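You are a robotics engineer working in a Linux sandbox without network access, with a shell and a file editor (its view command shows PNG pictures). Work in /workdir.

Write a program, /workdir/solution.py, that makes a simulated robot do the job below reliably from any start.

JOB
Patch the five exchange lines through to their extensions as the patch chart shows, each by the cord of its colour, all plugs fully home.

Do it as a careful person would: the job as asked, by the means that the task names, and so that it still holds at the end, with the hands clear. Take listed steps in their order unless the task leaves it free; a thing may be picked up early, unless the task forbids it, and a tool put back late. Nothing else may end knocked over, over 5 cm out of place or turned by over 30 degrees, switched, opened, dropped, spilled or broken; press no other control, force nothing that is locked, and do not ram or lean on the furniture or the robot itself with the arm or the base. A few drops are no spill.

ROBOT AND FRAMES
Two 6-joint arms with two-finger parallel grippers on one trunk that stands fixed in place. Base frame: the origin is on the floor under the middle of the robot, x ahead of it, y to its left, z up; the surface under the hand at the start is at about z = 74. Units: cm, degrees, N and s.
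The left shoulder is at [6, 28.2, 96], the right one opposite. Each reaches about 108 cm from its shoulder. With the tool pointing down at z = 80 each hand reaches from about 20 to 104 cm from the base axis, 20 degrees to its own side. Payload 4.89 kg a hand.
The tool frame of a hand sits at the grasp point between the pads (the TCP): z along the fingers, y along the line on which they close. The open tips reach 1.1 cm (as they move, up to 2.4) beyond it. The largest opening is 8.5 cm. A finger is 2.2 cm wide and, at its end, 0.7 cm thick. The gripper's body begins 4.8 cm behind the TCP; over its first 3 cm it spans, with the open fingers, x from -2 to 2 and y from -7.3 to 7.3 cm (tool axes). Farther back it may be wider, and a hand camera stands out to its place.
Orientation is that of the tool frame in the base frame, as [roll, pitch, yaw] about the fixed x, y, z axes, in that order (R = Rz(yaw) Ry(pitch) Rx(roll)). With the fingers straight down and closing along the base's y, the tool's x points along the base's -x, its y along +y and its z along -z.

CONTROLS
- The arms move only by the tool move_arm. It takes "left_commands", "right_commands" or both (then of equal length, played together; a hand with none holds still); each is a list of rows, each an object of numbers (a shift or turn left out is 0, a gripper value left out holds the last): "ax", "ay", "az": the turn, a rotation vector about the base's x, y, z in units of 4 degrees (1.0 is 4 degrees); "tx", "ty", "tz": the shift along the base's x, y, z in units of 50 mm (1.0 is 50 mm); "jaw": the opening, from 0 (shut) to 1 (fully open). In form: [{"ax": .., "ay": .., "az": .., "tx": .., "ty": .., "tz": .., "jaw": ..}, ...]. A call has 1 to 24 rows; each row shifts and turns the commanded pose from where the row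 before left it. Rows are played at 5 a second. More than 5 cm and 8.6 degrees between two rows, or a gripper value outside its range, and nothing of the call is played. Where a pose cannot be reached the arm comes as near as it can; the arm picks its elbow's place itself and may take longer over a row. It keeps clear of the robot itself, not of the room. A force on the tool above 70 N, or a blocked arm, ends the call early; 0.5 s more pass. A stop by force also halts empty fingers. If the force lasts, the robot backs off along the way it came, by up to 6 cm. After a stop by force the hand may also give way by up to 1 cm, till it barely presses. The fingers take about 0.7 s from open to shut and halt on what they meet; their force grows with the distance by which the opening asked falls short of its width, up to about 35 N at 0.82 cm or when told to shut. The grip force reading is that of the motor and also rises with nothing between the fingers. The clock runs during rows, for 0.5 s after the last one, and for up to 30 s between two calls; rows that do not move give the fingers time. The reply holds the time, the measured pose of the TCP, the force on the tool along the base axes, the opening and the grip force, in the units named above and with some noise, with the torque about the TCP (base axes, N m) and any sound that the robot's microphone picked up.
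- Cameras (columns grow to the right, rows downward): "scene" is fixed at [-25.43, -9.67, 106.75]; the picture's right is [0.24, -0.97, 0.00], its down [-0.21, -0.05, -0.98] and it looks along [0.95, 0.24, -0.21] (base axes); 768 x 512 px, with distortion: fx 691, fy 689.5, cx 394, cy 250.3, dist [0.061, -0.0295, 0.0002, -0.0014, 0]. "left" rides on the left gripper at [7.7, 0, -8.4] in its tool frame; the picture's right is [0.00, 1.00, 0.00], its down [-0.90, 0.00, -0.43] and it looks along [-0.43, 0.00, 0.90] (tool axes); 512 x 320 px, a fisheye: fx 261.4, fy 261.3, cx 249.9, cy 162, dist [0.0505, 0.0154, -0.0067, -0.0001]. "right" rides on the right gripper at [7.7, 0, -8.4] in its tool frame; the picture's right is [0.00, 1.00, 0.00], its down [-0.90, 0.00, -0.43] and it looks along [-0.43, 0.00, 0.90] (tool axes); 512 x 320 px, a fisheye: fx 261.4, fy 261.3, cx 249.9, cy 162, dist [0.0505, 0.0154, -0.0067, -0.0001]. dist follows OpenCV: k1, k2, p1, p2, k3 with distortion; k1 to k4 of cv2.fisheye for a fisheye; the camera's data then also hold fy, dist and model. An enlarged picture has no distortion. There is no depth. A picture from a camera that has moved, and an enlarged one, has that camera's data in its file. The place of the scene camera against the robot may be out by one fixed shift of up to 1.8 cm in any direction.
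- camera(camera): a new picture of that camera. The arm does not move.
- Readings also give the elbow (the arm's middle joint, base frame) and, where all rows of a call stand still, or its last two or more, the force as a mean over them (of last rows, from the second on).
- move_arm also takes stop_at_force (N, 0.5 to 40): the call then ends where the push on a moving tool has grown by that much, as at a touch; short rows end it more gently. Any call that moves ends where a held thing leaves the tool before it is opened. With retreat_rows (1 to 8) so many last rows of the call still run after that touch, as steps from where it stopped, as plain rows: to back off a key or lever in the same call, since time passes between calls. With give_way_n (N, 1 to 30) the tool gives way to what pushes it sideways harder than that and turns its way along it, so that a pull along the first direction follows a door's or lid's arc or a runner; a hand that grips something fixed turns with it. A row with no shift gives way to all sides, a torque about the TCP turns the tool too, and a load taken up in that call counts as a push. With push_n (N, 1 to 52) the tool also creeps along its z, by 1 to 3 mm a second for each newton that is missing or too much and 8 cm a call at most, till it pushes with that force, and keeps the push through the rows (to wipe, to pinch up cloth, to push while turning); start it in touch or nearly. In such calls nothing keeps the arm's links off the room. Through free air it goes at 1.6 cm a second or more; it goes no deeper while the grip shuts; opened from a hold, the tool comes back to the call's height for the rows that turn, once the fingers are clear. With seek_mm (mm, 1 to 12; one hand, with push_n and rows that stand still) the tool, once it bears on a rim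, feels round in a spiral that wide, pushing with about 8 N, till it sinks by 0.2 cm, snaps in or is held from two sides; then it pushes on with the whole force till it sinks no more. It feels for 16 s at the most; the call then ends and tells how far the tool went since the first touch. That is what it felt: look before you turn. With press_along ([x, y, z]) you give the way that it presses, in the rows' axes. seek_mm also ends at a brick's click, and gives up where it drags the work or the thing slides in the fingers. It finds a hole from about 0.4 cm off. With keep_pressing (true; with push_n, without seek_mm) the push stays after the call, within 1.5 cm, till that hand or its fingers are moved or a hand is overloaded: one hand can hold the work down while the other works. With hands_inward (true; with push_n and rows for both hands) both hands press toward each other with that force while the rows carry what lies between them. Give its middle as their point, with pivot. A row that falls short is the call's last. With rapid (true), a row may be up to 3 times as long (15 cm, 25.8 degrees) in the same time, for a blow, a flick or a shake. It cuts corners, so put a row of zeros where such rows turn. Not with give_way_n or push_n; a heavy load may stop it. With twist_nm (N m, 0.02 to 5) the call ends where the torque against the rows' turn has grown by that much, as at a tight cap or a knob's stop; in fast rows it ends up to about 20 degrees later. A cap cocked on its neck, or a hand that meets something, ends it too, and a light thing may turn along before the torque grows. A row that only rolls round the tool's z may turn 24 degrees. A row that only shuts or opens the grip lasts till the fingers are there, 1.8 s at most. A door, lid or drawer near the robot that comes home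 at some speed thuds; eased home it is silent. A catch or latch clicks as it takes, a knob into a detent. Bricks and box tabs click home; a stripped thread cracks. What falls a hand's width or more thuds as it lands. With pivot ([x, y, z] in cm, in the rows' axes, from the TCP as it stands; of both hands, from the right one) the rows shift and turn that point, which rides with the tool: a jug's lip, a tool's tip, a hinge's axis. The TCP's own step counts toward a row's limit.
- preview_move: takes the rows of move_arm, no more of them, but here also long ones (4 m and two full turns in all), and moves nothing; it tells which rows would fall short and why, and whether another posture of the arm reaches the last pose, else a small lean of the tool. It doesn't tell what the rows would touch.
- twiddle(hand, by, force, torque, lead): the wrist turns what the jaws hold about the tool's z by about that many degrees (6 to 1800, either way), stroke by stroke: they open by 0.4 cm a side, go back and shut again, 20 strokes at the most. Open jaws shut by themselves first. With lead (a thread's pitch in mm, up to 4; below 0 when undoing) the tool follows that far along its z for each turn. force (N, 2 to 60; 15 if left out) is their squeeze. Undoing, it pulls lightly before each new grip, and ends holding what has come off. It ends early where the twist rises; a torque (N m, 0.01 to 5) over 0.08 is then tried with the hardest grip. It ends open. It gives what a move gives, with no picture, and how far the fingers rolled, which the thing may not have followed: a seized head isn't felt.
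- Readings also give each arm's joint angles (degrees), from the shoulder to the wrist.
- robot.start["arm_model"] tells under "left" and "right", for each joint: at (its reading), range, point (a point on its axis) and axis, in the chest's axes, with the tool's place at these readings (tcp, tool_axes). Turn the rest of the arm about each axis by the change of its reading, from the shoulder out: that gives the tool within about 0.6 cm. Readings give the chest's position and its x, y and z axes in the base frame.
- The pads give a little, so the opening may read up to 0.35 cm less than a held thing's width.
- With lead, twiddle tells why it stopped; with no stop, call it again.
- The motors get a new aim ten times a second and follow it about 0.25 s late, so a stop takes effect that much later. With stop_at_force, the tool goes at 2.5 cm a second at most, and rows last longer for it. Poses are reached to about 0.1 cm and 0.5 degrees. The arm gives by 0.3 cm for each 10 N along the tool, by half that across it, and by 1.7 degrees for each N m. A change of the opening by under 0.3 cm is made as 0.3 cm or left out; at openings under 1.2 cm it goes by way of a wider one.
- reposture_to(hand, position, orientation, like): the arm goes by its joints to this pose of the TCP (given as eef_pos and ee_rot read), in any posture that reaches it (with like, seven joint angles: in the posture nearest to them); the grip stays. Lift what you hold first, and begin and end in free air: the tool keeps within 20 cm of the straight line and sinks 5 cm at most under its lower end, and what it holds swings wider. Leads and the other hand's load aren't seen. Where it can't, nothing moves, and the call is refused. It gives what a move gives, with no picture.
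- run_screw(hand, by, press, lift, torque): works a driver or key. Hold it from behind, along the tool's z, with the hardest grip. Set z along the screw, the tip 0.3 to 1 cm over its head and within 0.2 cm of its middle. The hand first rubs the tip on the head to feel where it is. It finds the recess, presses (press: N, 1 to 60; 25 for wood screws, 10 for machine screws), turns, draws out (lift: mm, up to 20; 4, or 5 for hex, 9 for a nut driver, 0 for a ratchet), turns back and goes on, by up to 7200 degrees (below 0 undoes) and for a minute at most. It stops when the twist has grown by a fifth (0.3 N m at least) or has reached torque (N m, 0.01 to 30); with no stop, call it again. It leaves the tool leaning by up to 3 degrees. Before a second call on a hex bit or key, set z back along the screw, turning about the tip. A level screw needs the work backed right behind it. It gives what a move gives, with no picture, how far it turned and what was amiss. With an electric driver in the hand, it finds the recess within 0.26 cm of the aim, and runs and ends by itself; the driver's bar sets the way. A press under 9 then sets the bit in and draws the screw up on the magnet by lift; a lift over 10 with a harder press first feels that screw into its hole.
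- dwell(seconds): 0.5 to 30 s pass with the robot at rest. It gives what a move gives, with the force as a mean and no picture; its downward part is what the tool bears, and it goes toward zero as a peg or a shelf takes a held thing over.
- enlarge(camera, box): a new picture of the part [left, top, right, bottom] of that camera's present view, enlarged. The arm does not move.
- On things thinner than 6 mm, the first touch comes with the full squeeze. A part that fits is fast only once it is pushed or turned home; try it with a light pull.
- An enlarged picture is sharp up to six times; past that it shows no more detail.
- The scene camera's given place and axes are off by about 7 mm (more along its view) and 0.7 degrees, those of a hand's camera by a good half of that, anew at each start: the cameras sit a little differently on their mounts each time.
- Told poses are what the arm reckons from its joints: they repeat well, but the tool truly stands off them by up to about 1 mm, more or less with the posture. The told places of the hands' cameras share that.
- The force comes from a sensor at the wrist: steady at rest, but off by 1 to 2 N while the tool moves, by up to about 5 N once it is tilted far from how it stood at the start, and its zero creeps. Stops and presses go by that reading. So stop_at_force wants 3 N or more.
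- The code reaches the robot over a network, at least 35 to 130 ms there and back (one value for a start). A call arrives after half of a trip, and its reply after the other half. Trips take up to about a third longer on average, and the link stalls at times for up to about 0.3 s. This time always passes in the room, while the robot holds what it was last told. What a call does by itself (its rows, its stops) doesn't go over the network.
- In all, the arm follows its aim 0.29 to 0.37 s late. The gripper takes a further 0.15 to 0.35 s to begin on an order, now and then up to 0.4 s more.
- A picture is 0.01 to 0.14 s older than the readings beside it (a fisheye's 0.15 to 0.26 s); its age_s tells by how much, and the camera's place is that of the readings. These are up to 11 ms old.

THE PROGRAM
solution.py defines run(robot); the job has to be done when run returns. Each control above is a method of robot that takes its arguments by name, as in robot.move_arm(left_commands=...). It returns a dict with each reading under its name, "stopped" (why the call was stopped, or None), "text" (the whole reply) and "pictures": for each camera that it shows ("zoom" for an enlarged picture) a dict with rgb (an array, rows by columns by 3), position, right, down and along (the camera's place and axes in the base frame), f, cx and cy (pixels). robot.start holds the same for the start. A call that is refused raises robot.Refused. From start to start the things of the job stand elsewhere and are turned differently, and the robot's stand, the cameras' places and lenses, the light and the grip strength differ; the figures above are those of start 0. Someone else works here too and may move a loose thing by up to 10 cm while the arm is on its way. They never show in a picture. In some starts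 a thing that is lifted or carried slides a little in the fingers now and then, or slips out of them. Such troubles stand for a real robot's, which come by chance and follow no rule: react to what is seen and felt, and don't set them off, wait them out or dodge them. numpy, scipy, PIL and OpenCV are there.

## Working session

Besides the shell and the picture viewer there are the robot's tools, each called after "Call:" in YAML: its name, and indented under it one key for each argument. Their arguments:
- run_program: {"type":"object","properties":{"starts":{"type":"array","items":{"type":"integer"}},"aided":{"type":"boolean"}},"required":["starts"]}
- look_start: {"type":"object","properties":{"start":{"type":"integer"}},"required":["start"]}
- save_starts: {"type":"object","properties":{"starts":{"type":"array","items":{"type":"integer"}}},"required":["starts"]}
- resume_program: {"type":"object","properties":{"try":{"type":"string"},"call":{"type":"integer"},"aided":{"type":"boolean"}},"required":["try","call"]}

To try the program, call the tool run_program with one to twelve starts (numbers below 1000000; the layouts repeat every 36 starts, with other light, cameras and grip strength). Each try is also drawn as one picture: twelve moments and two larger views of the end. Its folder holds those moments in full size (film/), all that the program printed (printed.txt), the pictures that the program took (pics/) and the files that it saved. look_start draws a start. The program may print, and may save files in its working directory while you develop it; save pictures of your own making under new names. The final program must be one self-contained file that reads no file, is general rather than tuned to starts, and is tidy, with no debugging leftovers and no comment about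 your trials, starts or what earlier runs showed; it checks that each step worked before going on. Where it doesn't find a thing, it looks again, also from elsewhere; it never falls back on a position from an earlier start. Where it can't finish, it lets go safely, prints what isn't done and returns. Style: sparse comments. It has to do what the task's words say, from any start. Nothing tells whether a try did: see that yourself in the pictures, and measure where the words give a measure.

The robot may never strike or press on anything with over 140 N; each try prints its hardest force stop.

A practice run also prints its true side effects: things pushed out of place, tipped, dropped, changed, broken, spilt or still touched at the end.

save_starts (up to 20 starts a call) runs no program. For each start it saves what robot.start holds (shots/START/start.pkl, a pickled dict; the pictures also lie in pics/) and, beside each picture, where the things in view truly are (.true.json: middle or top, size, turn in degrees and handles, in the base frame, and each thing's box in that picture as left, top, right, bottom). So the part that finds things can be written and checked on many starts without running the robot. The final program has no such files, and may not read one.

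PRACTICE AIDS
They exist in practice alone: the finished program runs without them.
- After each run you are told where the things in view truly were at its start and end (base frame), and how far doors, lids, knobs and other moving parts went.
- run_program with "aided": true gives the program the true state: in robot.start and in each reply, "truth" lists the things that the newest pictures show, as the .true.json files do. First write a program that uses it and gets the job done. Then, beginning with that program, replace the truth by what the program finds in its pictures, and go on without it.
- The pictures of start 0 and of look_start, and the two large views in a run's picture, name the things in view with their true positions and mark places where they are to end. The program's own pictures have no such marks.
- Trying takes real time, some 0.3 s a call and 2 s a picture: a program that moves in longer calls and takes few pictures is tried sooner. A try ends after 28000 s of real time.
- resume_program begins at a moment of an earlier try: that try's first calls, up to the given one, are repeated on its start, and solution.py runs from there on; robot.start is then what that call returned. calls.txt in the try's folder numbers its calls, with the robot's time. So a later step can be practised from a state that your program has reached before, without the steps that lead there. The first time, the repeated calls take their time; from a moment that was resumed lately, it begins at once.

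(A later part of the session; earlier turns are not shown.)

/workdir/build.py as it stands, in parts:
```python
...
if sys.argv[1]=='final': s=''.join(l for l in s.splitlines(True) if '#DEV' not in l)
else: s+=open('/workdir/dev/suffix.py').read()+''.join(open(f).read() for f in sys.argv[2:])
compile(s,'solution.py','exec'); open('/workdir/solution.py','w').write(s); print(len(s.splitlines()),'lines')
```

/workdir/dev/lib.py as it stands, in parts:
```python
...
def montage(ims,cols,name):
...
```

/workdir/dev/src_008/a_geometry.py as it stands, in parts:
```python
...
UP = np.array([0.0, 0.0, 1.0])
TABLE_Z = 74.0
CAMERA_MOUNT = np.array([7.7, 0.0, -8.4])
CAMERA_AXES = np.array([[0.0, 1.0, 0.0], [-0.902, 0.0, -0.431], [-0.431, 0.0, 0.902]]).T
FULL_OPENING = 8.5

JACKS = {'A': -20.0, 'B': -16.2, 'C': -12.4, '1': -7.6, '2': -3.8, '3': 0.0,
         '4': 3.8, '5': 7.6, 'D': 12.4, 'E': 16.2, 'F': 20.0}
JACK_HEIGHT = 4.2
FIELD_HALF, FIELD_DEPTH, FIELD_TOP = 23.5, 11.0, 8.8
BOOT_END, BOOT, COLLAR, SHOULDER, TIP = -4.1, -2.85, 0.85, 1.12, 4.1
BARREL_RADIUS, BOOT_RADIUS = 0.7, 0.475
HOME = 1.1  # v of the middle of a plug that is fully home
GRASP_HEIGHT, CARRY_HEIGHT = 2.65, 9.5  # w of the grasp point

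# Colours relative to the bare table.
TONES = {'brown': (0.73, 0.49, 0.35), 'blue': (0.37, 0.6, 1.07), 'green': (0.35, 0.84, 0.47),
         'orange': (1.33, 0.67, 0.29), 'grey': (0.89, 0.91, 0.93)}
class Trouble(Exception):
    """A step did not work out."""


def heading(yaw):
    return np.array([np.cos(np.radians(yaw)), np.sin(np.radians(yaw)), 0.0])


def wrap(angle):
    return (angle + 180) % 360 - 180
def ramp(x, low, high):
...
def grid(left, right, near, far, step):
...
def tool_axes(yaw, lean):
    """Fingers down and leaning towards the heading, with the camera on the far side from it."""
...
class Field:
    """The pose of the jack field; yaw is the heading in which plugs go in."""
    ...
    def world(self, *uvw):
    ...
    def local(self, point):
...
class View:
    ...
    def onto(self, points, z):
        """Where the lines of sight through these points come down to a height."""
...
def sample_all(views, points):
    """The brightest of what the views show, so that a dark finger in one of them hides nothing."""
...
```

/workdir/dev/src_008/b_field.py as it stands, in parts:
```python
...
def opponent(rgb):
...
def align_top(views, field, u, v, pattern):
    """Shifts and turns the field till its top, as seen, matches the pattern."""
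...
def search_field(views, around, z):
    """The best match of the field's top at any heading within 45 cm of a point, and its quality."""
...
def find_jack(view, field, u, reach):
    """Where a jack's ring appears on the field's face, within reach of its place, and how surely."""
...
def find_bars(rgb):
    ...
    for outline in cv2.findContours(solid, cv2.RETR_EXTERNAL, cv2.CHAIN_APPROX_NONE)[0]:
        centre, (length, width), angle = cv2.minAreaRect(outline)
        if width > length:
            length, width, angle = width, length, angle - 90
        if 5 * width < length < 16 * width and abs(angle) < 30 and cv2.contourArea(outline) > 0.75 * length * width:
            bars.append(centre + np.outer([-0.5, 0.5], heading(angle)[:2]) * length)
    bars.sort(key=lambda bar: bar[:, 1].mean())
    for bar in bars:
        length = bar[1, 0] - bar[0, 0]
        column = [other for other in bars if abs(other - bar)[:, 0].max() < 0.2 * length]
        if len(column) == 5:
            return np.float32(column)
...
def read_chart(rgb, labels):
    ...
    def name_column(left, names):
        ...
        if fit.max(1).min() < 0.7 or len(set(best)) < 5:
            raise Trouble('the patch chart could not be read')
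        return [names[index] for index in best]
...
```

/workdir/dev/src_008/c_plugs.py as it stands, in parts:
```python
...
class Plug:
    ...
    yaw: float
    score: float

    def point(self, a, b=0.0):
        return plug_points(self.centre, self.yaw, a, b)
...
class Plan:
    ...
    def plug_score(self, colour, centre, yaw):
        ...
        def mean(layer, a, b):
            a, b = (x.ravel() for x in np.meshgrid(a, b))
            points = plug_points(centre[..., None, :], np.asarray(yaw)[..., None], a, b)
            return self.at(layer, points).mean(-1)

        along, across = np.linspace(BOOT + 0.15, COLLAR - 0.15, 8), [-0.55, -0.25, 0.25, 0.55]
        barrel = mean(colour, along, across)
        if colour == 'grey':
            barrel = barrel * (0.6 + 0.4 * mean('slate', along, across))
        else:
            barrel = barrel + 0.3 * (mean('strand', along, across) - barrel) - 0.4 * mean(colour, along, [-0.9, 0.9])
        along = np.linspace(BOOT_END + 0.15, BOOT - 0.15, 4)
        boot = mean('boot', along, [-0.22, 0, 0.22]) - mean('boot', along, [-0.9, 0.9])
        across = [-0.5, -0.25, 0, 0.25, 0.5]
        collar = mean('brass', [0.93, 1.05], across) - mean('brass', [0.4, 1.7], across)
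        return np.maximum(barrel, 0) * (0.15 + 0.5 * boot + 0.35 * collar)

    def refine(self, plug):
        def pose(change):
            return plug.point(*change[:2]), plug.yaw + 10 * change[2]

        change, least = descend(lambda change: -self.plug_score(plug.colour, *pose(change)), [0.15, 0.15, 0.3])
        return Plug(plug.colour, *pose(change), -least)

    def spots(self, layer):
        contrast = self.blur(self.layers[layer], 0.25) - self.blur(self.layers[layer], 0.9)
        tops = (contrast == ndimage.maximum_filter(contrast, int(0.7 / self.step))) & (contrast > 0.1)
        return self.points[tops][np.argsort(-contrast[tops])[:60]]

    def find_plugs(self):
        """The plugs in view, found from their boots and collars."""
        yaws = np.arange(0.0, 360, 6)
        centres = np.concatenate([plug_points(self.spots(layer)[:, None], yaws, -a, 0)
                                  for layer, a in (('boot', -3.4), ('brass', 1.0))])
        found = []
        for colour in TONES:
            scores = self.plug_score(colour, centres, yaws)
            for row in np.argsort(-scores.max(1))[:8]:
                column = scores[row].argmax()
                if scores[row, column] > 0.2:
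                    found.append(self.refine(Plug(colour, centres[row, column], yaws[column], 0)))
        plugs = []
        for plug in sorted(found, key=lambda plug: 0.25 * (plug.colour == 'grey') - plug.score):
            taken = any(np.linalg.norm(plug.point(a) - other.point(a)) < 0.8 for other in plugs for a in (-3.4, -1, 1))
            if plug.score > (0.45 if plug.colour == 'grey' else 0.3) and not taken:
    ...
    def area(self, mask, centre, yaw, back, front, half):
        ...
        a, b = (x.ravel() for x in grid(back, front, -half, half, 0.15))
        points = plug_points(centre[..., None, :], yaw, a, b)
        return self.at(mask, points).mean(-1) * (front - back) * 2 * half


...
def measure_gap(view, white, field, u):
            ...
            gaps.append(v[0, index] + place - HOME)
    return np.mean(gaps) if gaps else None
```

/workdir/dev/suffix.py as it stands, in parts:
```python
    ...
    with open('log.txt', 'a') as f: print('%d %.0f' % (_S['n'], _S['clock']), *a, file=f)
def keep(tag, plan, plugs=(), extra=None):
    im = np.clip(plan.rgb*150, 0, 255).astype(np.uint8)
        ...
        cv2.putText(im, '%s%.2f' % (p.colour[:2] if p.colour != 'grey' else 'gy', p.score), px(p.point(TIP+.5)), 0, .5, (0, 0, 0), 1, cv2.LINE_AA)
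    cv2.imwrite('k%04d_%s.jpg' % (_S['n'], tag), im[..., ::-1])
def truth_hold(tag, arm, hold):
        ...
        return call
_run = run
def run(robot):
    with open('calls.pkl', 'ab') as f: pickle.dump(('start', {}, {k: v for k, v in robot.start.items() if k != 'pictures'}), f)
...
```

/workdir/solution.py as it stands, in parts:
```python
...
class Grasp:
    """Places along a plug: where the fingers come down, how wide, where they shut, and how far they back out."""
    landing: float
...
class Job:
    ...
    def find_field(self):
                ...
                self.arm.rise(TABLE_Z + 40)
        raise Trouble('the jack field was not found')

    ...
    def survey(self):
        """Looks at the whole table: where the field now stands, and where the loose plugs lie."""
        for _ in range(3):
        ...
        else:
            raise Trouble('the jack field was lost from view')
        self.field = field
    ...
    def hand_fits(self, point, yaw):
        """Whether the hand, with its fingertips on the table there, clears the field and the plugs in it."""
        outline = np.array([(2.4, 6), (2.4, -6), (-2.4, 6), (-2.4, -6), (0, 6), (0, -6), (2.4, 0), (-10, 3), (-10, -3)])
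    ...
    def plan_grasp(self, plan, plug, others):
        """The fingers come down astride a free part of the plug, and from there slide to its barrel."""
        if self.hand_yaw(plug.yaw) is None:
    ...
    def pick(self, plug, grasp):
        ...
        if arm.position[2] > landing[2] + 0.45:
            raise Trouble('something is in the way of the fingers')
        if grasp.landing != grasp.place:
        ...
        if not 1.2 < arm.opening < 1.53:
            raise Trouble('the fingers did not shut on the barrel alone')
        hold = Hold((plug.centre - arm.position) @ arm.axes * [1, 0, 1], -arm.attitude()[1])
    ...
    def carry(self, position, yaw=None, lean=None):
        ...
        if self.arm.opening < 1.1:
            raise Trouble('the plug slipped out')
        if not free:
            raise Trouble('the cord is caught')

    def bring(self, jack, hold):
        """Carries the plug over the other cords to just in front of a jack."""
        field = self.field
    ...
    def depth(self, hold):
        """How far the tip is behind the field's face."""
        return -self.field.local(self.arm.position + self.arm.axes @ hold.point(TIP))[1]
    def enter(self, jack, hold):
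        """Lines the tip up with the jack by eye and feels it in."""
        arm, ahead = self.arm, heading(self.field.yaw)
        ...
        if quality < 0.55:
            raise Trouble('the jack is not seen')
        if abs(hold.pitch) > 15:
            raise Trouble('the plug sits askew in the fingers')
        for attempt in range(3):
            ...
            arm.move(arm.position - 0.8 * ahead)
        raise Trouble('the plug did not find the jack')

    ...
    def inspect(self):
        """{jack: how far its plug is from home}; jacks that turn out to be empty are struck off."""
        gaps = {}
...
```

View /workdir/view/a.png

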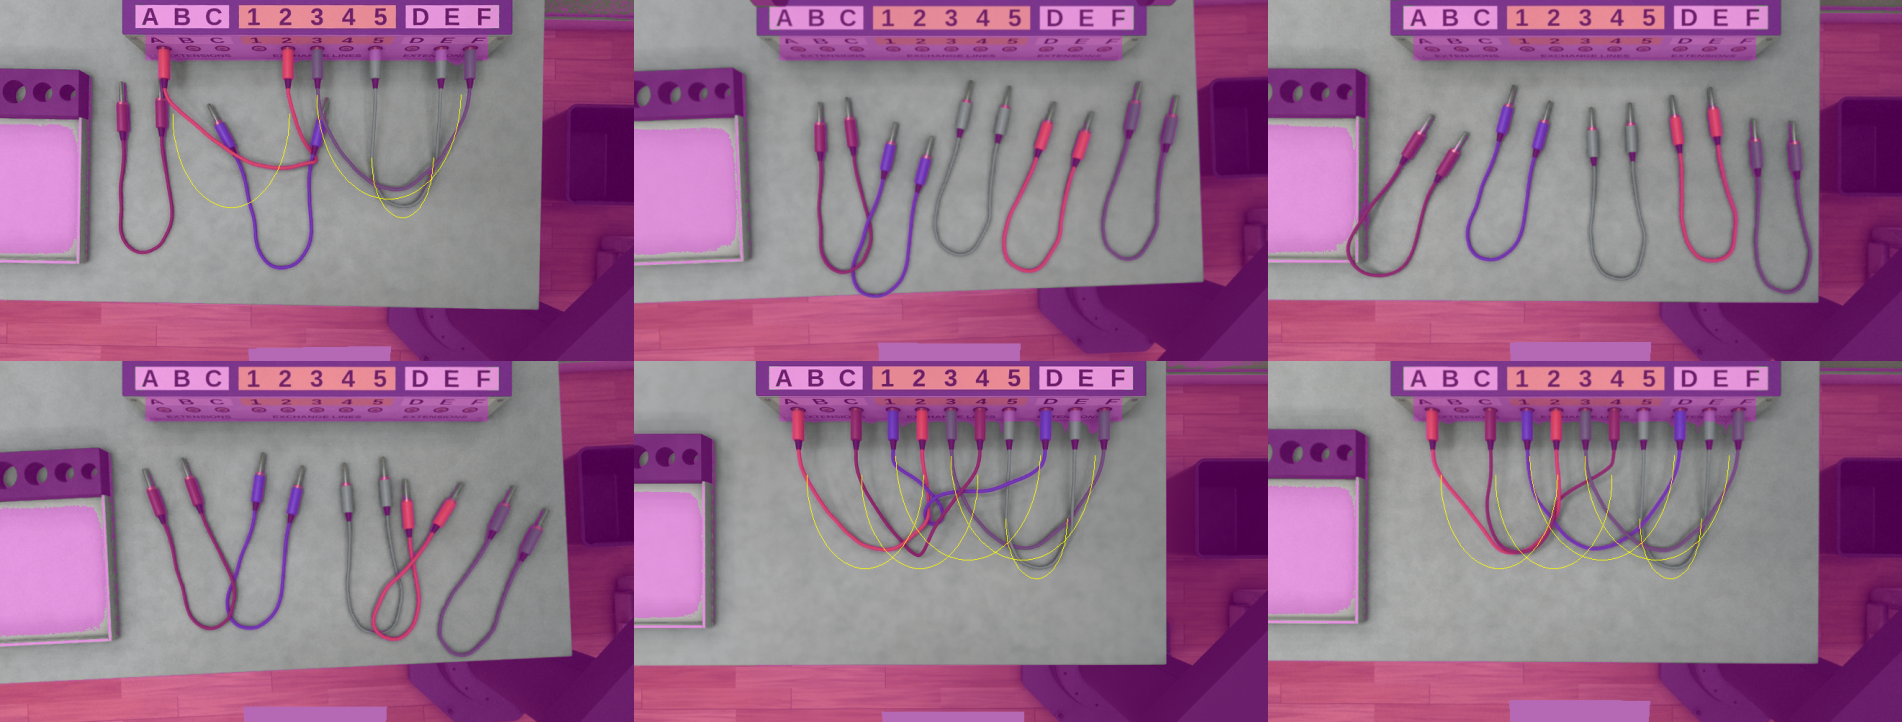

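```bash
cd /workdir && rm -rf .git && python - <<'E'
import re
p='src/a_geometry.py';s=open(p).read()
s=s.replace("""HOME = 1.1  # v of the middle of a plug that is fully home
GRASP_HEIGHT, CARRY_HEIGHT = 2.65, 9.5  # w of the grasp point
""","""CORD_LENGTH = 36.0  # from boot to boot
HOME = 1.1  # v of the middle of a plug that is fully home
GRASP_HEIGHT, CORD_HEIGHT, DRAG_HEIGHT, CARRY_HEIGHT = 2.65, 2.55, 4.5, 9.5  # w of the grasp point
""")
s=s.replace('''    """A step did not work out."""

''','''    """A step did not work out."""


class Caught(Trouble):
    """A cord holds the hand back."""

''')
s=s.replace('''def wrap(angle):''','''def bearing(vector):
    return np.degrees(np.arctan2(vector[..., 1], vector[..., 0]))


def length(vector):
    return np.linalg.norm(vector, axis=-1)


def wrap(angle):''')
open(p,'w').write(s)

p='src/b_field.py';s=open(p).read()
s=s.replace("""        centre, (length, width), angle = cv2.minAreaRect(outline)
        if width > length:
            length, width, angle = width, length, angle - 90
        if 5 * width < length < 16 * width and abs(angle) < 30 and cv2.contourArea(outline) > 0.75 * length * width:
            bars.append(centre + np.outer([-0.5, 0.5], heading(angle)[:2]) * length)
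""","""        centre, (span, width), angle = cv2.minAreaRect(outline)
        if width > span:
            span, width, angle = width, span, angle - 90
        if 5 * width < span < 16 * width and abs(angle) < 30 and cv2.contourArea(outline) > 0.75 * span * width:
            bars.append(centre + np.outer([-0.5, 0.5], heading(angle)[:2]) * span)
""").replace("""        length = bar[1, 0] - bar[0, 0]
        column = [other for other in bars if abs(other - bar)[:, 0].max() < 0.2 * length]
""","""        column = [other for other in bars if abs(other - bar)[:, 0].max() < 0.2 * (bar[1, 0] - bar[0, 0])]
""")
open(p,'w').write(s)

p='src/c_plugs.py';s=open(p).read()
s=s.replace("""    score: float

""","""    score: float = 0.0

""")
s=s.replace("Plug(colour, centres[row, column], yaws[column], 0)","Plug(colour, centres[row, column], yaws[column])")
s=s.replace("np.linalg.norm(plug.point(a) - other.point(a))","length(plug.point(a) - other.point(a))")
s=s.replace("""        points = plug_points(centre[..., None, :], yaw, a, b)
        return self.at(mask, points).mean(-1) * (front - back) * 2 * half
""","""        points = plug_points(centre[..., None, :], np.asarray(yaw)[..., None], a, b)
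        return self.at(mask, points).mean(-1) * (front - back) * 2 * half

    def depth_in(self, mask):
        \"\"\"How far each place is inside a mask; negative outside it.\"\"\"
        inside, outside = (cv2.distanceTransform(np.uint8(part), cv2.DIST_L2, 5) for part in (mask, ~mask))
        return np.clip((inside - outside) * self.step, -20, 20)

    def room(self):
        \"\"\"How far each place is from the table's edge and from anything bigger than a plug.\"\"\"
        light = self.rgb.mean(-1)
        bare = (np.ptp(self.rgb, axis=-1) < 0.15 * light) & (light > 0.5) & (light < 1.2) & self.seen & ~self.blocked
        labels, _ = ndimage.label(self.depth_in(self.depth_in(bare) > -2) > 2)
        table = labels == 1 + np.argmax(np.bincount(labels.ravel(), minlength=2)[1:])
        return self.depth_in(table)

    def cover(self, spans):
        \"\"\"How deep each place lies within the loops that hang between pairs of jacks.\"\"\"
        loops = np.zeros(self.u.shape, bool)
        for left, right in spans:
            half = (right - left) / 2
            root, bend = HOME - BOOT_END, np.sqrt(max((0.455 * CORD_LENGTH) ** 2 - half ** 2, 1))
            straight = bend * max(0.9 - 0.09 * half, 0)
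            out = np.maximum(self.v - root - straight, 0) / (bend - straight)
            loops |= np.hypot((self.u - left - half) / (half + 0.5), out) < 1
        return self.depth_in(loops)

    def strands(self, colour, clutter):
        \"\"\"Points on a cord, its heading there, and how much else lies where fingers would come down on it.\"\"\"
        others = sum(self.layers[name] for name in TONES if name not in ('grey', colour))
        ridge = self.blur(self.layers['slate' if colour == 'grey' else colour] - others, 0.15)
        tops = (ridge == ndimage.maximum_filter(ridge, int(0.9 / self.step))) & (ridge > 0.4)
        points, yaws = self.points[tops], np.arange(0.0, 180, 7.5)
        fit = self.at(ridge, plug_points(points[:, None, None], yaws[:, None], np.linspace(-1.4, 1.4, 15), 0)).mean(-1)
        good = fit.max(1, initial=0) > 0.4
        points, yaws = points[good], yaws[fit[good].argmax(1)]
        beside = sum(self.area(clutter, plug_points(points, yaws, 0, b), yaws, -1.3, 1.3, 0.75) for b in (-1.3, 1.3))
        return points, yaws, beside


def towed(plug, slack, start, end):
    \"\"\"Middle and yaw of a plug once a point of its cord, so far from it, is drawn from a start to an end.\"\"\"
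    boot, swivel = plug.point(BOOT_END), plug.point(COLLAR)
    for t in np.linspace(0, 1, 40):
        hand = start + t * (end - start)
        boot = hand + (boot - hand) * np.minimum(1, slack / (length(boot - hand) + 1e-9))[..., None]
        swivel = boot + (swivel - boot) * ((COLLAR - BOOT_END) / length(swivel - boot))[..., None]
    yaw = bearing(swivel - boot)
    return plug_points(boot, yaw, -BOOT_END, 0), yaw
""")
s=s.replace("    return np.mean(gaps) if gaps else None","    return min(gaps, key=abs, default=None)")
open(p,'w').write(s)
E
cat > src/e_job.py <<'E'


@dataclass
class Grasp:
    """Places along a plug: where the fingers come down, how wide, where they shut, and how far they back out."""
    landing: float
    opening: float
    place: float
    retreat: float
    cost: float


class Scene:
    """What is known of the field, its chart and the cords, and the ways of looking at them."""

    def __init__(self, arm):
        self.arm = arm
        self.field = self.top = self.labels = self.plan = self.white = self.cover = None
        self.chart, self.placed, self.plugs = {}, {}, []

    def find_field(self):
        self.arm.rise(TABLE_Z + 40)
        self.arm.mount = np.zeros(6)
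        for x, y, yaw in ((46, 14, -45), (45, 0, 0), (42, -10, -45), (45, 28, 0), (45, 10, 45), (40, 20, -45)):
            try:
                self.arm.aim(np.array([x, y, TABLE_Z + 50]), yaw, 5)
                view = self.arm.picture()
                field, quality = search_field([view], view.position + 25 * heading(yaw), TABLE_Z)
                log('search', field.origin, field.yaw, quality)  #DEV
                if quality > 0.62:
                    return self.study_field(Field(*field.origin, wrap(field.yaw)))
            except Trouble:
                log('trouble', traceback.format_exc(0))  #DEV
                self.arm.rise(TABLE_Z + 40)
        raise Trouble('the jack field was not found')

    def study_field(self, field):
        views = []
        for u, turn, lean, distance, tilt in ((0, 0, -10, 34, 32), (-13, -30, 5, 28, 40), (-13, 40, 25, 26, 50),
                                              (0, 0, 45, 26, 62), (13, -40, 25, 26, 50), (13, 30, 5, 28, 40)):
            target = field.world(u, 0, JACK_HEIGHT)
            self.arm.aim(target - distance * tool_axes(field.yaw + turn, tilt)[:, 2], field.yaw + turn, lean)
            views.append(self.arm.zoom_at(target, 85))
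        self.field, self.arm.mount = calibrate(views, field)
        log('field', self.field.origin, self.field.yaw, self.arm.mount)  #DEV
        u, v = grid(-22.5, 22.5, -4.2, -0.2, 0.1)
        top = cv2.GaussianBlur(sample_all(views, self.field.world(u, v, FIELD_TOP)), (0, 0), 0.7)
        self.top, self.labels = (u, v, opponent(top)), jack_labels(views, self.field)

    def find_chart(self):
        for u, height, turn, lean in ((0, 38, 0, 50), (-10, 30, 0, 56), (10, 30, 0, 56),
                                      (0, 38, 40, 50), (0, 38, -40, 50)):
            self.arm.aim(self.field.world(u, 22, height), self.field.yaw + turn, lean)
            for column in (250, 330, 170):
                try:
                    self.chart = read_chart(self.arm.zoom(column, 140, 135).rgb, self.labels)
                    return
                except Trouble:
                    continue
        raise Trouble('the patch chart could not be read')

    def survey(self, aside=0):
        """Looks at the whole table: where the field now stands, and where the loose plugs lie."""
        for _ in range(3):
            self.arm.rise(self.field.origin[2] + 14)
            self.arm.aim(self.field.world(aside, 20, 60), self.field.yaw, -9)
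            views = [self.arm.zoom(column, row, 72) for column in (250, 128, 372) for row in (72, 180)]
            field, quality = align_top(views, self.field, *self.top)
            log('survey', self.field.local(field.origin), round(field.yaw - self.field.yaw, 2), round(quality, 2))  #DEV
            if quality > 0.8:
                break
            field, quality = search_field([self.arm.picture()], self.field.origin, self.field.origin[2])
            if quality > 0.62:
                self.field = Field(*field.origin, wrap(field.yaw))
            else:
                self.find_field()
        else:
            raise Trouble('the jack field was lost from view')
        self.field = field
        self.take_stock(views)

    def take_stock(self, views):
        self.plan = Plan(views, self.field, (-44, 44, -8, 46), 0.1)
        self.white = self.plan.white
        self.plugs = self.loose_plugs(self.plan, views[0])
        self.cover = self.plan.cover([self.span(colour) for colour in self.chart if not self.open_jacks(colour)])
        keep('survey', self.plan, self.plugs)  #DEV

    def look_down(self, point, yaw):
        """A plan of what lies round a point, seen from right above it, and the loose plugs there."""
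        self.arm.aim(point + 24 * UP, yaw, -15)
        view = self.arm.zoom_at(point, 95)
        u, v, _ = self.field.local(point)
        plan = Plan([view], self.field, (u - 9, u + 9, v - 9, v + 9), 0.05, self.white)
        return plan, self.loose_plugs(plan, view)

    def loose_plugs(self, plan, view):
        plugs = plan.find_plugs()
        for jack, colour in self.placed.items():
            boot = self.field.world(JACKS[jack], np.arange(4.5, 7, 0.4), JACK_HEIGHT)
            seen = view.onto(boot, self.field.origin[2] + BARREL_RADIUS)
            plugs = [plug for plug in plugs
                     if plug.colour not in (colour, 'grey') or length(plug.point(-3.4) - seen).min() > 0.5]
        return plugs

    def inspect(self, jacks):
        """{jack: how far its plug is from home}; jacks that turn out to be empty are struck off."""
        gaps = {}
        for group in ('ABC', '12345', 'DEF'):
            wanted = [jack for jack in group if jack in jacks]
            if wanted:
                self.arm.rise(self.field.origin[2] + 14)
                self.arm.aim(self.field.world(np.mean([JACKS[jack] for jack in wanted]), 10, 28), self.field.yaw, -10)
            for jack in wanted:
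                view = self.arm.zoom_at(self.field.world(JACKS[jack], 3, JACK_HEIGHT), 50)
                gap = measure_gap(view, self.white, self.field, JACKS[jack])
                log('gap', jack, gap, find_jack(view, self.field, JACKS[jack], 0.3)[1])  #DEV
                if find_jack(view, self.field, JACKS[jack], 0.3)[1] > 0.85 and (gap is None or abs(gap) > SEATED):
                    del self.placed[jack]
                else:
                    gaps[jack] = gap
        return gaps

    def span(self, colour):
        return sorted(JACKS[jack] for jack in self.chart[colour])

    def open_jacks(self, colour):
        return sorted((jack for jack in self.chart[colour] if jack not in self.placed), key=JACKS.get)

    def ends(self, colour):
        """The loose plugs of a cord, as far as they are seen."""
        plugs = sorted((plug for plug in self.plugs if plug.colour == colour), key=lambda plug: -plug.score)
        return plugs[:len(self.open_jacks(colour))]


class Planner:
    """Decides what to take and how. A plug lifted through the loop of a plugged cord would tie the two together."""

    def __init__(self, scene):
        self.scene = scene

    def order(self):
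        """The order of the colours in which the fewest loose cords come to lie under plugged ones."""
        scene = self.scene

        def under(colour, upper):
            left, right = scene.span(upper)
            places = [scene.field.local(plug.centre)[0] for plug in scene.ends(colour)]
            return max((ramp(min(u - left, right - u), -4, 0) for u in places), default=0)

        def covered(order):
            layers = [[under(colour, upper) for upper in order[:index]] for index, colour in enumerate(order)]
            return sum(max(layer, default=0) + 0.2 * sum(layer) for layer in layers)

        return min(permutations(scene.chart), key=covered)

    def buried(self, colour):
        """Whether a cord that is not yet begun has a plug under the plugged loops."""
        scene, ends = self.scene, self.scene.ends(colour)
        inside = [scene.plan.at(scene.cover, plug.point(np.array([BOOT_END, -1.0]))).max() > 0 for plug in ends]
        return len(scene.open_jacks(colour)) == 2 and (len(ends) < 2 or any(inside))

    def pairs(self, colour):
        """(plug, jack) for each loose end, such that the cord is not twisted."""
        field, ends, jacks = self.scene.field, self.scene.ends(colour), self.scene.open_jacks(colour)
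        right = sum(heading(plug.yaw - 90) for plug in ends) + 0.3 * field.axes[:, 0]
        return list(zip(sorted(ends, key=lambda plug: plug.centre @ right), jacks))

    def next_plug(self, colour, shunned):
        """The (plug, jack) that is easiest to take and whose cord stays off the other end; None if none is."""
        scene, options = self.scene, []
        pairs = self.pairs(colour)
        for plug, jack in pairs:
            grasp = self.grasp(scene.plan, plug, [other for other in scene.plugs if other is not plug])
            if grasp is None:
                continue
            cost = grasp.cost + (jack == shunned)
            for other in (other for other, _ in pairs if other is not plug):
                bight = (plug.point(-18) + other.point(-18)) / 2
                swept = np.float32([plug.centre, scene.field.world(JACKS[jack], 5, 0), bight])[:, :2].copy()
                cost += ramp(cv2.pointPolygonTest(swept, other.centre[:2].tolist(), True), -4, 0)
            log('option', colour, scene.field.local(plug.centre)[:2], round(wrap(plug.yaw - scene.field.yaw)), jack, round(grasp.cost, 2), round(cost, 2))  #DEV
            options.append((cost, grasp.cost, plug, jack))
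        return min(options, key=lambda option: option[0])[1:] if options else None

    def turn(self, yaw):
        """How far the wrist is turned from the field's heading; it can go from -125 to 190."""
        return wrap(yaw - self.scene.field.yaw - 30) + 30

    def hand_yaw(self, yaw):
        return self.scene.field.yaw + self.turn(yaw)

    def hand_fits(self, point, yaw):
        """Whether the hand, with its fingertips on the table there, clears the field and the plugs in it."""
        field = self.scene.field
        outline = np.array([(2.4, 6), (2.4, -6), (-2.4, 6), (-2.4, -6), (0, 6), (0, -6), (2.4, 0), (-10, 3), (-10, -3)])
        u, v, _ = field.local(plug_points(point, yaw, *outline.T)).T
        if self.turn(yaw) < WRIST[0] or self.turn(yaw) > WRIST[1] or ((abs(u) < FIELD_HALF + 0.5) & (v < 0.3)).any():
            return False
        for jack in self.scene.placed:
            offset = field.world(JACKS[jack], np.linspace(0, 5.4, 7), 0) - point
            if ((abs(offset @ heading(yaw)) < 1.8) & (abs(offset @ heading(yaw + 90)) < 3.8)).any():
                return False
        return True

    def grasp(self, plan, plug, others):
        """The fingers come down astride a free part of the plug, and from there slide to its barrel."""
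        clutter = plan.clutter(others, plug)
        options = []
        for landing in (-1.4, -1.1, -1.7, -0.8, -2.0, -0.3, 0.3, 0.9, 1.6, 2.4, 3.0, 3.6, 4.2):
            place = landing if landing < -0.5 else -1.1
            if not (self.hand_fits(plug.point(landing), plug.yaw) and self.hand_fits(plug.point(place), plug.yaw)):
                continue
            for opening in (2.4, 2.0 if landing < 2.3 else 1.4):
                hit = plan.area(clutter, plug.centre, plug.yaw, landing - 1.25, landing + 1.25, opening / 2 + 0.85)
                swept = plan.area(clutter, plug.centre, plug.yaw, place - 1.2, landing + 1.2, 1.9)
                fuss = 0.03 * abs(landing + 1.4) + 0.1 * (opening < 2.4) + 0.1 * (landing > place)
                options.append(Grasp(landing, opening, place, 0.0, float(4 * hit + 0.1 * swept + fuss)))
        if not options:
            return None
        grasp = min(options, key=lambda option: option.cost)
        over = [a for a in np.arange(grasp.landing + 1, TIP + 0.6, 0.3)
                if plan.area(clutter, plug.centre, plug.yaw, a, a + 0.3, 1.0) > 0.08]
        grasp.retreat = TIP + 1.0 - min(over) if over else 0.0
        return grasp

    def drag(self, colour):
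        """Where to take a cord and where to draw it, so that its plugs come to lie in the open.

        Gives the point on the cord, the cord's heading there, the point's goal and the hand's turn on the way.
        """
        scene, plan, field = self.scene, self.scene.plan, self.scene.field
        room, clutter, ends = plan.room(), plan.clutter(scene.plugs), scene.ends(colour)
        spots, yaws, beside = plan.strands(colour, clutter)
        if not len(spots):
            raise Trouble(f'the {colour} cord is not seen')
        anchors = [field.world(JACKS[jack], HOME - BOOT_END, BARREL_RADIUS)
                   for jack in scene.chart[colour] if jack in scene.placed]
        hidden = spots[np.argmin(field.local(spots)[:, 1])] + 3 * heading(field.yaw)
        ends += [Plug(colour, hidden, field.yaw)] * (2 - len(anchors) - len(ends))
        effort = 3 * beside + 2 * ramp(plan.at(scene.cover, spots), -2, 0) + 20 * (plan.at(room, spots) < 0.5)
        effort += [20 * (not self.hand_fits(spot, yaw) and not self.hand_fits(spot, yaw + 180))
                   for spot, yaw in zip(spots, yaws)]
        best = np.argsort(effort)[:40]
        spots, yaws, effort = spots[best, None], yaws[best], effort[best, None]

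        # The hand keeps off the robot and off other things, but may pass the table's front edge a little.
        u, v = (x.ravel() for x in grid(-39, 39, 12, 44, 3))
        goals = field.world(u, v, BARREL_RADIUS)
        goals = goals[(plan.at(room, field.world(u, np.clip(28, v - 7, v), 0)) > 3) & (goals[:, 0] > 30)]
        if not len(goals):
            raise Trouble('there is no room on the table')
        way = spots + np.linspace(0, 1, 12)[:, None, None, None] * (goals - spots)
        cost = effort + 0.01 * length(goals - spots) + 3 * ramp(plan.at(scene.cover, way), -3, 0).mean(0)

        reach = np.array([length(spots - point) for point in [plug.point(BOOT_END) for plug in ends] + anchors])
        slack = np.where(reach == reach.min(0), reach, np.maximum(reach, CORD_LENGTH - 1.1 * reach.min(0)))
        for anchor in anchors:
            cost += 20 * (length(goals - anchor) > slack[1] - 2)
        own = plan.blur(plan.layers['slate' if colour == 'grey' else colour], 0.2) > 0.1
        foreign = plan.blur(clutter * ~(own | np.any([plan.plug_mask(plug, 0.4) for plug in ends], 0)), 0.5)
        poses = [towed(plug, rope, spots, goals) for plug, rope in zip(ends, slack)]
        for plug, (centre, yaw) in zip(ends, poses):
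            body = plug_points(centre[..., None, :], yaw[..., None], np.linspace(BOOT_END, TIP, 7), 0)
            cost += 3 * ramp(plan.at(scene.cover, body), -5, 3).mean(-1) + 2 * plan.at(foreign, body).mean(-1)
            cost += 10 * ramp(plan.at(room, body).min(-1), 4, 1) + 3 * ramp(field.local(centre)[..., 1], 11, 7)
            cost += 3 * ramp(self.turn(yaw), WRIST[0] + 20, WRIST[0]) + 3 * ramp(self.turn(yaw), WRIST[1] - 20, WRIST[1])
        cost += 3 * ramp(np.max([length(centre - plug.centre) for plug, (centre, _) in zip(ends, poses)], 0), 5, 0)
        if len(poses) == 2:
            cost += ramp(length(poses[0][0] - poses[1][0]), 6, 2)
        row, column = np.unravel_index(np.argmin(cost), cost.shape)
        spot, goal = spots[row, 0], goals[column]
        log('drag', field.local(spot)[:2], field.local(goal)[:2], round(cost[row, column], 2), slack[:, row, 0])  #DEV
        keep('drag', plan, [Plug(colour, c[row, column], y[row, column]) for c, y in poses], (scene.cover > 0) * 0.4, (spot, goal))  #DEV
        if cost[row, column] > 20:
            raise Trouble(f'the {colour} cord cannot be taken anywhere')
        before, after = np.mean([plug.centre for plug in ends], 0), np.mean([c[row, column] for c, _ in poses], 0)
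        return spot, yaws[row], goal, np.clip(wrap(bearing(after - goal) - bearing(before - spot)), -90, 90)

    def cord_yaw(self, spot, yaw, turn):
        """The hand's yaw on a cord, of the two, that leaves the wrist the most room."""
        yaws = [self.hand_yaw(yaw + flip) for flip in (0, 180) if self.hand_fits(spot, yaw + flip)]
        if not yaws:
            raise Trouble('the cord cannot be taken there')
        return min(yaws, key=lambda yaw: abs(self.turn(yaw) + turn / 2 - 20))


class Job:
    def __init__(self, robot):
        self.robot, self.arm = robot, Arm(robot, 'left')
        self.scene = Scene(self.arm)
        self.planner = Planner(self.scene)
        self.trail, self.loose = [], set()

    def come_down(self, point, yaw, opening):
        """Lowers the open fingers round something, feeling the last of the way."""
        arm = self.arm
        arm.move(point + 11 * UP, yaw, 0, opening)
        arm.move(point + 5.5 * UP)
        arm.settle(point + 5.5 * UP, 0.1)
        arm.move(point + 1.5 * UP, guard=5, step=1.0, rest=1)
        arm.move(point, guard=5, step=0.3)
        log('down', self.scene.field.local(arm.position) - self.scene.field.local(point), arm.force, arm.reply['stopped'])  #DEV
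        if arm.position[2] > point[2] + 0.45:
            raise Trouble('something is in the way of the fingers')

    def let_go(self):
        self.arm.grip(max(2.3, self.arm.opening + 0.7))
        self.arm.rise(self.scene.field.origin[2] + 14)

    def draw_out(self, colour):
        """Draws a cord along the table, so that its plugs slide out from under whatever hangs over them."""
        arm, scene = self.arm, self.scene
        spot, yaw, goal, turn = self.planner.drag(colour)
        plan, plugs = scene.look_down(spot, self.planner.cord_yaw(spot, yaw, turn))
        spots, yaws, beside = plan.strands(colour, plan.clutter(plugs))
        keep('look', plan, [Plug(colour, *x) for x in zip(spots, yaws, beside) if length(x[0] - spot) < 3])  #DEV
        cost = length(spots - spot) + 3 * beside
        if not len(spots) or cost.min() > 6:
            raise Trouble('the cord is no longer there')
        spot = spots[np.argmin(cost)]
        yaw = self.planner.cord_yaw(spot, yaws[np.argmin(cost)], turn)
        try:
            self.come_down(spot + (CORD_HEIGHT - BARREL_RADIUS) * UP, yaw, 2.4)
            arm.grip(0)
            log('shut on cord', arm.opening)  #DEV
            if not 0.08 < arm.opening < 0.7:
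                raise Trouble('the fingers did not shut on the cord alone')
            arm.move(spot + (DRAG_HEIGHT - BARREL_RADIUS) * UP)
            yaw = scene.field.yaw + np.clip(yaw + turn - scene.field.yaw, *WRIST)
            arm.move(goal + (DRAG_HEIGHT - BARREL_RADIUS) * UP, yaw, guard=8, step=2.0)
            log('dragged', scene.field.local(arm.position), arm.force, arm.opening, arm.reply['stopped'])  #DEV
            arm.move(arm.position - (DRAG_HEIGHT - GRASP_HEIGHT - 0.2) * UP, guard=5, step=0.5)
        finally:
            self.let_go()

    def pick(self, plug):
        """Looks at a plug once more and takes it by its barrel."""
        arm, planner = self.arm, self.planner
        plan, plugs = self.scene.look_down(plug.centre, planner.hand_yaw(plug.yaw))
        others = [other for other in plugs + self.scene.plugs if length(other.centre - plug.centre) > 1.2]
        same = [other for other in plugs if other.colour == plug.colour and length(other.centre - plug.centre) <= 1.2]
        keep('look', plan, plugs)  #DEV
        grasp = planner.grasp(plan, same[0], others) if same else None
        log('grasp', grasp)  #DEV
        if grasp is None:
            raise Trouble('the plug is not where it can be taken')
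        plug = same[0]
        landing = plug.point(grasp.landing) + (GRASP_HEIGHT - BARREL_RADIUS) * UP
        self.come_down(landing, planner.hand_yaw(plug.yaw), grasp.opening)
        if grasp.landing != grasp.place:
            arm.grip(2.2)
            arm.move(np.r_[plug.point(grasp.place)[:2], arm.position[2]], guard=6, step=0.5)
        arm.grip(0)
        log('shut', arm.opening, arm.force)  #DEV
        if not 1.2 < arm.opening < 1.53:
            raise Trouble('the fingers did not shut on the barrel alone')
        hold = Hold((plug.centre - arm.position) @ arm.axes * [1, 0, 1], -arm.attitude()[1])
        if grasp.retreat:
            arm.move(arm.position - grasp.retreat * heading(plug.yaw) + 0.3 * UP, guard=8, step=1.0)
        return hold

    def carry(self, position, yaw=None, lean=None):
        arm = self.arm
        self.trail.append((arm.position, arm.yaw))
        free = arm.move(position, yaw, lean, guard=8, step=2.0, rest=1)
        log('carry', self.scene.field.local(arm.position), arm.force, arm.opening, arm.reply['stopped'])  #DEV
        if arm.opening < 1.1:
            raise Trouble('the plug slipped out')
        if not free:
            raise Caught('the cord is caught')

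    def put_back(self):
        """Takes the plug back the way it came."""
        while self.trail and self.arm.opening > 1.1:
            position, yaw = self.trail.pop()
            self.arm.move(position + 0.1 * UP, yaw, 0, guard=12 if self.trail else 5, step=1.0, rest=1)

    def bring(self, jack, hold):
        """Carries the plug over the other cords to just in front of a jack."""
        field = self.scene.field
        u, v, _ = field.local(self.arm.position)
        self.carry(field.world(u, v, CARRY_HEIGHT))
        if v < 9:
            self.carry(field.world(u, 10, CARRY_HEIGHT))
        self.carry(field.world(JACKS[jack], 9, CARRY_HEIGHT), field.yaw, 0)
        self.carry(self.hand_for(hold, field.world(JACKS[jack], 2.2, JACK_HEIGHT)), field.yaw, -hold.pitch)
        self.trail.append((self.arm.position, self.arm.yaw))

    def hand_for(self, hold, tip):
        return tip - tool_axes(self.scene.field.yaw, -hold.pitch) @ hold.point(TIP)

    def depth(self, hold):
        """How far the tip is behind the field's face."""
        return -self.scene.field.local(self.arm.position + self.arm.axes @ hold.point(TIP))[1]

    def sight(self, jack, hold):
        """How the plug sits in the fingers, and where the jack is, as both appear from here."""
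        arm, scene = self.arm, self.scene
        arm.play([{'tx': 0.0}] * 2)
        view = arm.zoom_at(arm.position + arm.axes @ hold.point(-1), 65)
        hold = measure_hold(view, scene.white, arm.position, arm.axes, hold)
        truth_hold('seen', arm, hold)  #DEV
        if abs(hold.pitch) > 15:
            raise Trouble('the plug sits askew in the fingers')
        view = arm.zoom_at(scene.field.world(JACKS[jack], 0, JACK_HEIGHT), 43)
        target, quality = find_jack(view, scene.field, JACKS[jack], 0.6)
        log('ring', scene.field.local(target) - [JACKS[jack], 0, JACK_HEIGHT], round(quality, 2))  #DEV
        if quality < 0.55:
            raise Trouble('the jack is not seen')
        return hold, target

    def enter(self, jack, hold):
        """Lines the tip up with the jack by eye and feels it in."""
        arm, yaw = self.arm, self.scene.field.yaw
        ahead = heading(yaw)
        for _ in range(3):
            hold, target = self.sight(jack, hold)
            start = self.hand_for(hold, target - 0.9 * ahead)
            arm.move(start, yaw, -hold.pitch, guard=8, step=1.0)
            arm.settle(start, 0.06)
            arm.move(arm.position + 2.6 * ahead, guard=5, step=0.2, rest=0)
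            touch = self.depth(hold)
            log('enter', round(touch, 2), self.scene.field.local(self.scene.field.origin + arm.force), arm.reply['stopped'])  #DEV
            if touch > 0.8:
                return hold
            if touch > -0.4:
                arm.play([{'tx': 0.0}] * 2, push_n=12, seek_mm=4, press_along=ahead.tolist())
                log('seek', round(self.depth(hold), 2), arm.reply['text'][:300].replace('\n', ' '))  #DEV
                if self.depth(hold) > touch + 0.4 and self.depth(hold) > 0.6:
                    return hold
            # Where the tip met the face tells how far from the camera it really is.
            ray = (hold.point(TIP) - CAMERA_MOUNT) * [1, 0, 1]
            hold = Hold(hold.centre - ray * (touch - 0.1) / (arm.axes @ ray @ ahead), hold.pitch)
            arm.move(arm.position - (max(self.depth(hold), 0) + 1) * ahead)
            arm.move(self.hand_for(hold, target - 2.2 * ahead), yaw, -hold.pitch)
        raise Trouble('the plug did not find the jack')

    def press_home(self, hold):
        """Pushes harder step by step, so that the loose field bears no more than it has to; True if it snaps in."""
        arm, ahead = self.arm, heading(self.scene.field.yaw)
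        arm.heard = ''
        for force in (16, 22, 28, 34, 40):
            left = max(TIP - HOME - self.depth(hold), 0)
            arm.move(arm.position + (left + 0.2 + 0.03 * force) * ahead, guard=force, step=0.15, rest=0)
            log('push', force, round(self.depth(hold), 2), self.scene.field.local(self.scene.field.origin + arm.force), 'snap' in arm.heard, arm.opening, bool(arm.reply['stopped']))  #DEV
            if 'snap' in arm.heard:
                break
        arm.move(arm.position - 0.02 * max(-arm.force @ ahead, 0) * ahead)
        log('eased', round(self.depth(hold), 2), self.scene.field.local(self.scene.field.origin + arm.force))  #DEV
        return 'snap' in arm.heard

    def patch(self, plug, jack):
        self.trail = []
        try:
            hold = self.pick(plug)
            self.bring(jack, hold)
            hold = self.enter(jack, hold)
        except Trouble:
            self.put_back()
            self.let_go()
            raise
        snapped = self.press_home(hold)
        self.scene.placed[jack] = plug.colour
        self.let_go()
        if not snapped:
            self.scene.survey()
            self.make_sure([jack])
            if jack not in self.scene.placed:
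                raise Trouble('the plug did not stay in its jack')

    def press_again(self, jack, gap):
        field, hold = self.scene.field, Hold(np.array([-1.4, 0, GRASP_HEIGHT - BARREL_RADIUS]))
        try:
            self.come_down(self.hand_for(hold, field.world(JACKS[jack], HOME + gap - TIP, JACK_HEIGHT)), field.yaw, 2.4)
            self.arm.grip(0)
            if 1.2 < self.arm.opening < 1.9:
                self.press_home(hold)
        except Trouble:
            log('TROUBLE', traceback.format_exc(0))  #DEV
            pass
        self.let_go()

    def make_sure(self, jacks):
        """Looks whether plugs are fully home, and presses in those that are not."""
        for tries_left in (2, 1, 0):
            gaps = self.scene.inspect(jacks)
            proud = {jack: gap for jack, gap in gaps.items() if gap is not None and gap > SEATED}
            self.loose = self.loose - set(jacks) | set(proud)
            if not proud or not tries_left:
                return
            for jack, gap in proud.items():
                self.press_again(jack, gap)
            self.scene.survey()
            jacks = list(proud)

    def connect(self, colour):
        """Plugs both ends of a cord in, first drawing it into the open where that is needed."""
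        scene, planner = self.scene, self.planner
        failures, drags, stuck, shunned = 0, 0, False, None
        while scene.open_jacks(colour) and failures < 6:
            choice = planner.next_plug(colour, shunned)
            awkward = choice is None or drags < 3 and (stuck or planner.buried(colour) or choice[0] > 2.5)
            log('==', colour, 'drag' if awkward else choice[2])  #DEV
            try:
                if awkward:
                    drags, failures, stuck = drags + 1, failures + (drags >= 3), False
                    self.draw_out(colour)
                else:
                    _, plug, shunned = choice
                    self.patch(plug, shunned)
                    failures, drags = 0, 0
            except Trouble as trouble:
                log('TROUBLE', trouble)  #DEV
                failures += 1
                stuck = isinstance(trouble, Caught) or failures % 2 == 0
            scene.survey((0, -7, 7)[failures % 3])

    def prepare(self):
        other = Arm(self.robot, 'right')
        other.rise(TABLE_Z + 40)
        other.move(np.array([42, -48, TABLE_Z + 40]), 0, 0)
        self.arm.reply = other.reply
        self.scene.find_field()
        self.scene.find_chart()
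        self.scene.survey()
        return self.planner.order()

    def work(self):
        order = self.prepare()
        log(self.scene.chart, order)  #DEV
        _S['order'] = order  #DEV
        for _ in range(3):
            for colour in order:
                self.connect(colour)
            self.make_sure(list(self.scene.placed))
            if not any(self.scene.open_jacks(colour) for colour in order):
                return
            self.scene.survey()

    def withdraw(self):
        if self.scene.field is not None and self.arm.opening < 2.1:
            self.put_back()
            self.let_go()
        self.arm.rise(TABLE_Z + 35)

    def unfinished(self):
        scene = self.scene
        if not scene.chart:
            return ['no line is patched']
        return ([f'the {colour} cord is not in jack {jack}' for colour in scene.chart for jack in scene.open_jacks(colour)]
                + [f'the plug in jack {jack} is not fully home' for jack in sorted(self.loose)])


def run(robot):
    job = Job(robot)
    try:
        job.work()
    except (Trouble, robot.Refused) as trouble:
        print(f'Stopped: {trouble}.')
    job.withdraw()
    unfinished = job.unfinished()
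    print('Not done: ' + '; '.join(unfinished) + '.' if unfinished else 'All five lines are patched.')
E
python - <<'E'
p='/workdir/src/a_geometry.py';s=open(p).read()
s=s.replace("FULL_OPENING = 8.5\n","FULL_OPENING = 8.5\nWRIST = (-125, 190)  # how far the hand can turn from the field's heading\n")
s=s.replace("HOME = 1.1  # v of the middle of a plug that is fully home\n","HOME, SEATED = 1.1, 0.25  # v of the middle of a plug that is fully home, and how closely that can be seen\n")
open(p,'w').write(s)
p='/workdir/src/e_job.py';s=open(p).read()
s=s.replace('''        """How far the wrist is turned from the field's heading; it can go from -125 to 190."""\n''','''        """How far the hand is turned from the field's heading."""\n''')
open(p,'w').write(s)
p='/workdir/dev/suffix.py';s=open(p).read()
s=s.replace("def keep(tag, plan, plugs=(), extra=None):","def keep(tag, plan, plugs=(), extra=None, line=None):")
s=s.replace("    cv2.imwrite('k%04d","    if line is not None: cv2.arrowedLine(im, px(line[0]), px(line[1]), (255, 255, 0), 2, cv2.LINE_AA, tipLength=.05)\n    _S['im'] = im\n    if not _S.get('quiet'): cv2.imwrite('k%04d")
s=s.replace("_run = run\n","""_survey = Scene.survey
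def _saved_survey(self, *a):
    d = {k: v for k, v in self.__dict__.items() if k in ('top', 'labels', 'white', 'chart', 'placed')}
    d.update(field=(*self.field.origin, self.field.yaw), mount=self.arm.mount, yaw=self.arm.yaw, lean=self.arm.lean, order=_S.get('order'), n=_S['n'])
    d['top'] = self.top[2].astype(np.float16)
    with open('s%04d.pkl' % _S['n'], 'wb') as f: pickle.dump(d, f)
    return _survey(self, *a)
Scene.survey = _saved_survey
_run = run
""")
open(p,'w').write(s)
E
cat > dev/S.py <<'E'
# imports the parts of the program for offline tests
import glob
for _f in sorted(glob.glob('/workdir/src/*.py'))+['/workdir/dev/suffix.py']:
    exec(compile(open(_f).read(), _f, 'exec'))
_S['quiet']=True
def log(*a): print(*a)
def last(): return _S['im']
E
cat >> dev/st.py <<'E'
CHART={'blue':('1','D'),'orange':('2','A'),'green':('3','F'),'brown':('4','C'),'grey':('5','E')}
def scene(run,n,placed=None):
    F,views,pl=state(run,n);s=Scene(None);s.field=F;s.chart=CHART;s.placed=pl if placed is None else placed
    s.take_stock(views);return s
E
cat > dev/t14.py <<'E'
from st import *
import time
ims=[]
for run,n,col in (('8_3',135,'blue'),('8_3',328,'blue'),('8_3',357,'blue'),('8_22',26,'blue'),('8_22',26,'grey'),('8_5',26,'orange'),('8_1',137,None),('8_31',85,None),('8_0',204,None)):
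    s=scene(run,n);P=Planner(s)
    if n==26: print(P.order())
    if col is None: col=[c for c in CHART if P.buried(c)][0]
    print(run,n,col,P.buried(col));P.next_plug(col,None);t=time.time()
    try: print(P.drag(col)[3],time.time()-t)
    except Trouble as e: print(e)
    ims.append(cv2.resize(last(),None,fx=.72,fy=.72,interpolation=cv2.INTER_AREA))
lib.montage(ims,3,'a')
E
cd dev && python t14.py
```

```text
8_3 135 blue True
option blue [-13.5    9.94] 26 1 0.0 1.0
option blue [-8.45  8.19] 29 D 0.01 0.01
drag [-5.8 26.8] [21. 30.] 0.55 [14.44 20.12]
48.20705362980027 0.15410327911376953
8_3 328 blue True
option blue [-13.16   9.75] 21 1 5.99 5.99
option blue [ 1.68 10.16] -22 D 7.94 7.94
drag [-8. 28.] [-30.  36.] 1.31 [19.62 14.89]
-44.65479516474289 0.13326382637023926
8_3 357 blue False
option blue [ 1.36 11.16] -38 1 0.88 0.88
drag [-5.3 12.5] [15. 33.] 3.28 [ 4.57 30.98]
90.0 0.10878682136535645
('grey', 'blue', 'brown', 'orange', 'green')
8_22 26 blue False
option blue [-12.21   6.99] -21 1 1.19 2.19
option blue [-10.14   8.04] -14 D 2.04 2.46
drag [-13.8  25.4] [-15.  36.] 0.12 [13.65 20.99]
2.124480519067731 0.18210363388061523
('grey', 'blue', 'brown', 'orange', 'green')
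8_22 26 grey False
option grey [ 0.8  10.04] 17 5 0.03 1.03
option grey [5.62 7.5 ] 19 E 0.0 0.0
drag [11.9 25.6] [15. 30.] 0.15 [19.43 15.06]
2.9771642743686186 0.18200969696044922
('grey', 'blue', 'brown', 'orange', 'green')
8_5 26 orange False
option orange [12.53 12.35] 5 A 0.0 0.0
option orange [18.23 12.21] -31 2 0.0 1.0
drag [14.1 24.8] [15. 30.] 0.05 [ 8.46 26.7 ]
3.2258955101260653 0.17401766777038574
8_1 137 blue True
option blue [-10.31  11.46] -23 1 0.0 0.0
option blue [-6.74 14.71] -26 D 5.65 5.65
drag [-19.6  27.5] [21. 30.] 0.62 [20.26 14.31]
90.0 0.1540510654449463
8_31 85 blue True
option blue [-18.41  12.16] 11 1 5.73 6.73
option blue [-13.45  11.16] 8 D 0.0 0.0
drag [-9.3 28.1] [21. 27.] 0.75 [13.36 21.3 ]
56.86636544599071 0.17439603805541992
8_0 204 orange True
option orange [13.16  9.86] -19 A 4.93 4.93
option orange [18.43 11.16] -16 2 0.39 1.39
drag [ 7.4 26. ] [-21.  33.] 0.49 [13.04 21.66]
-39.11855050140764 0.13246774673461914
```

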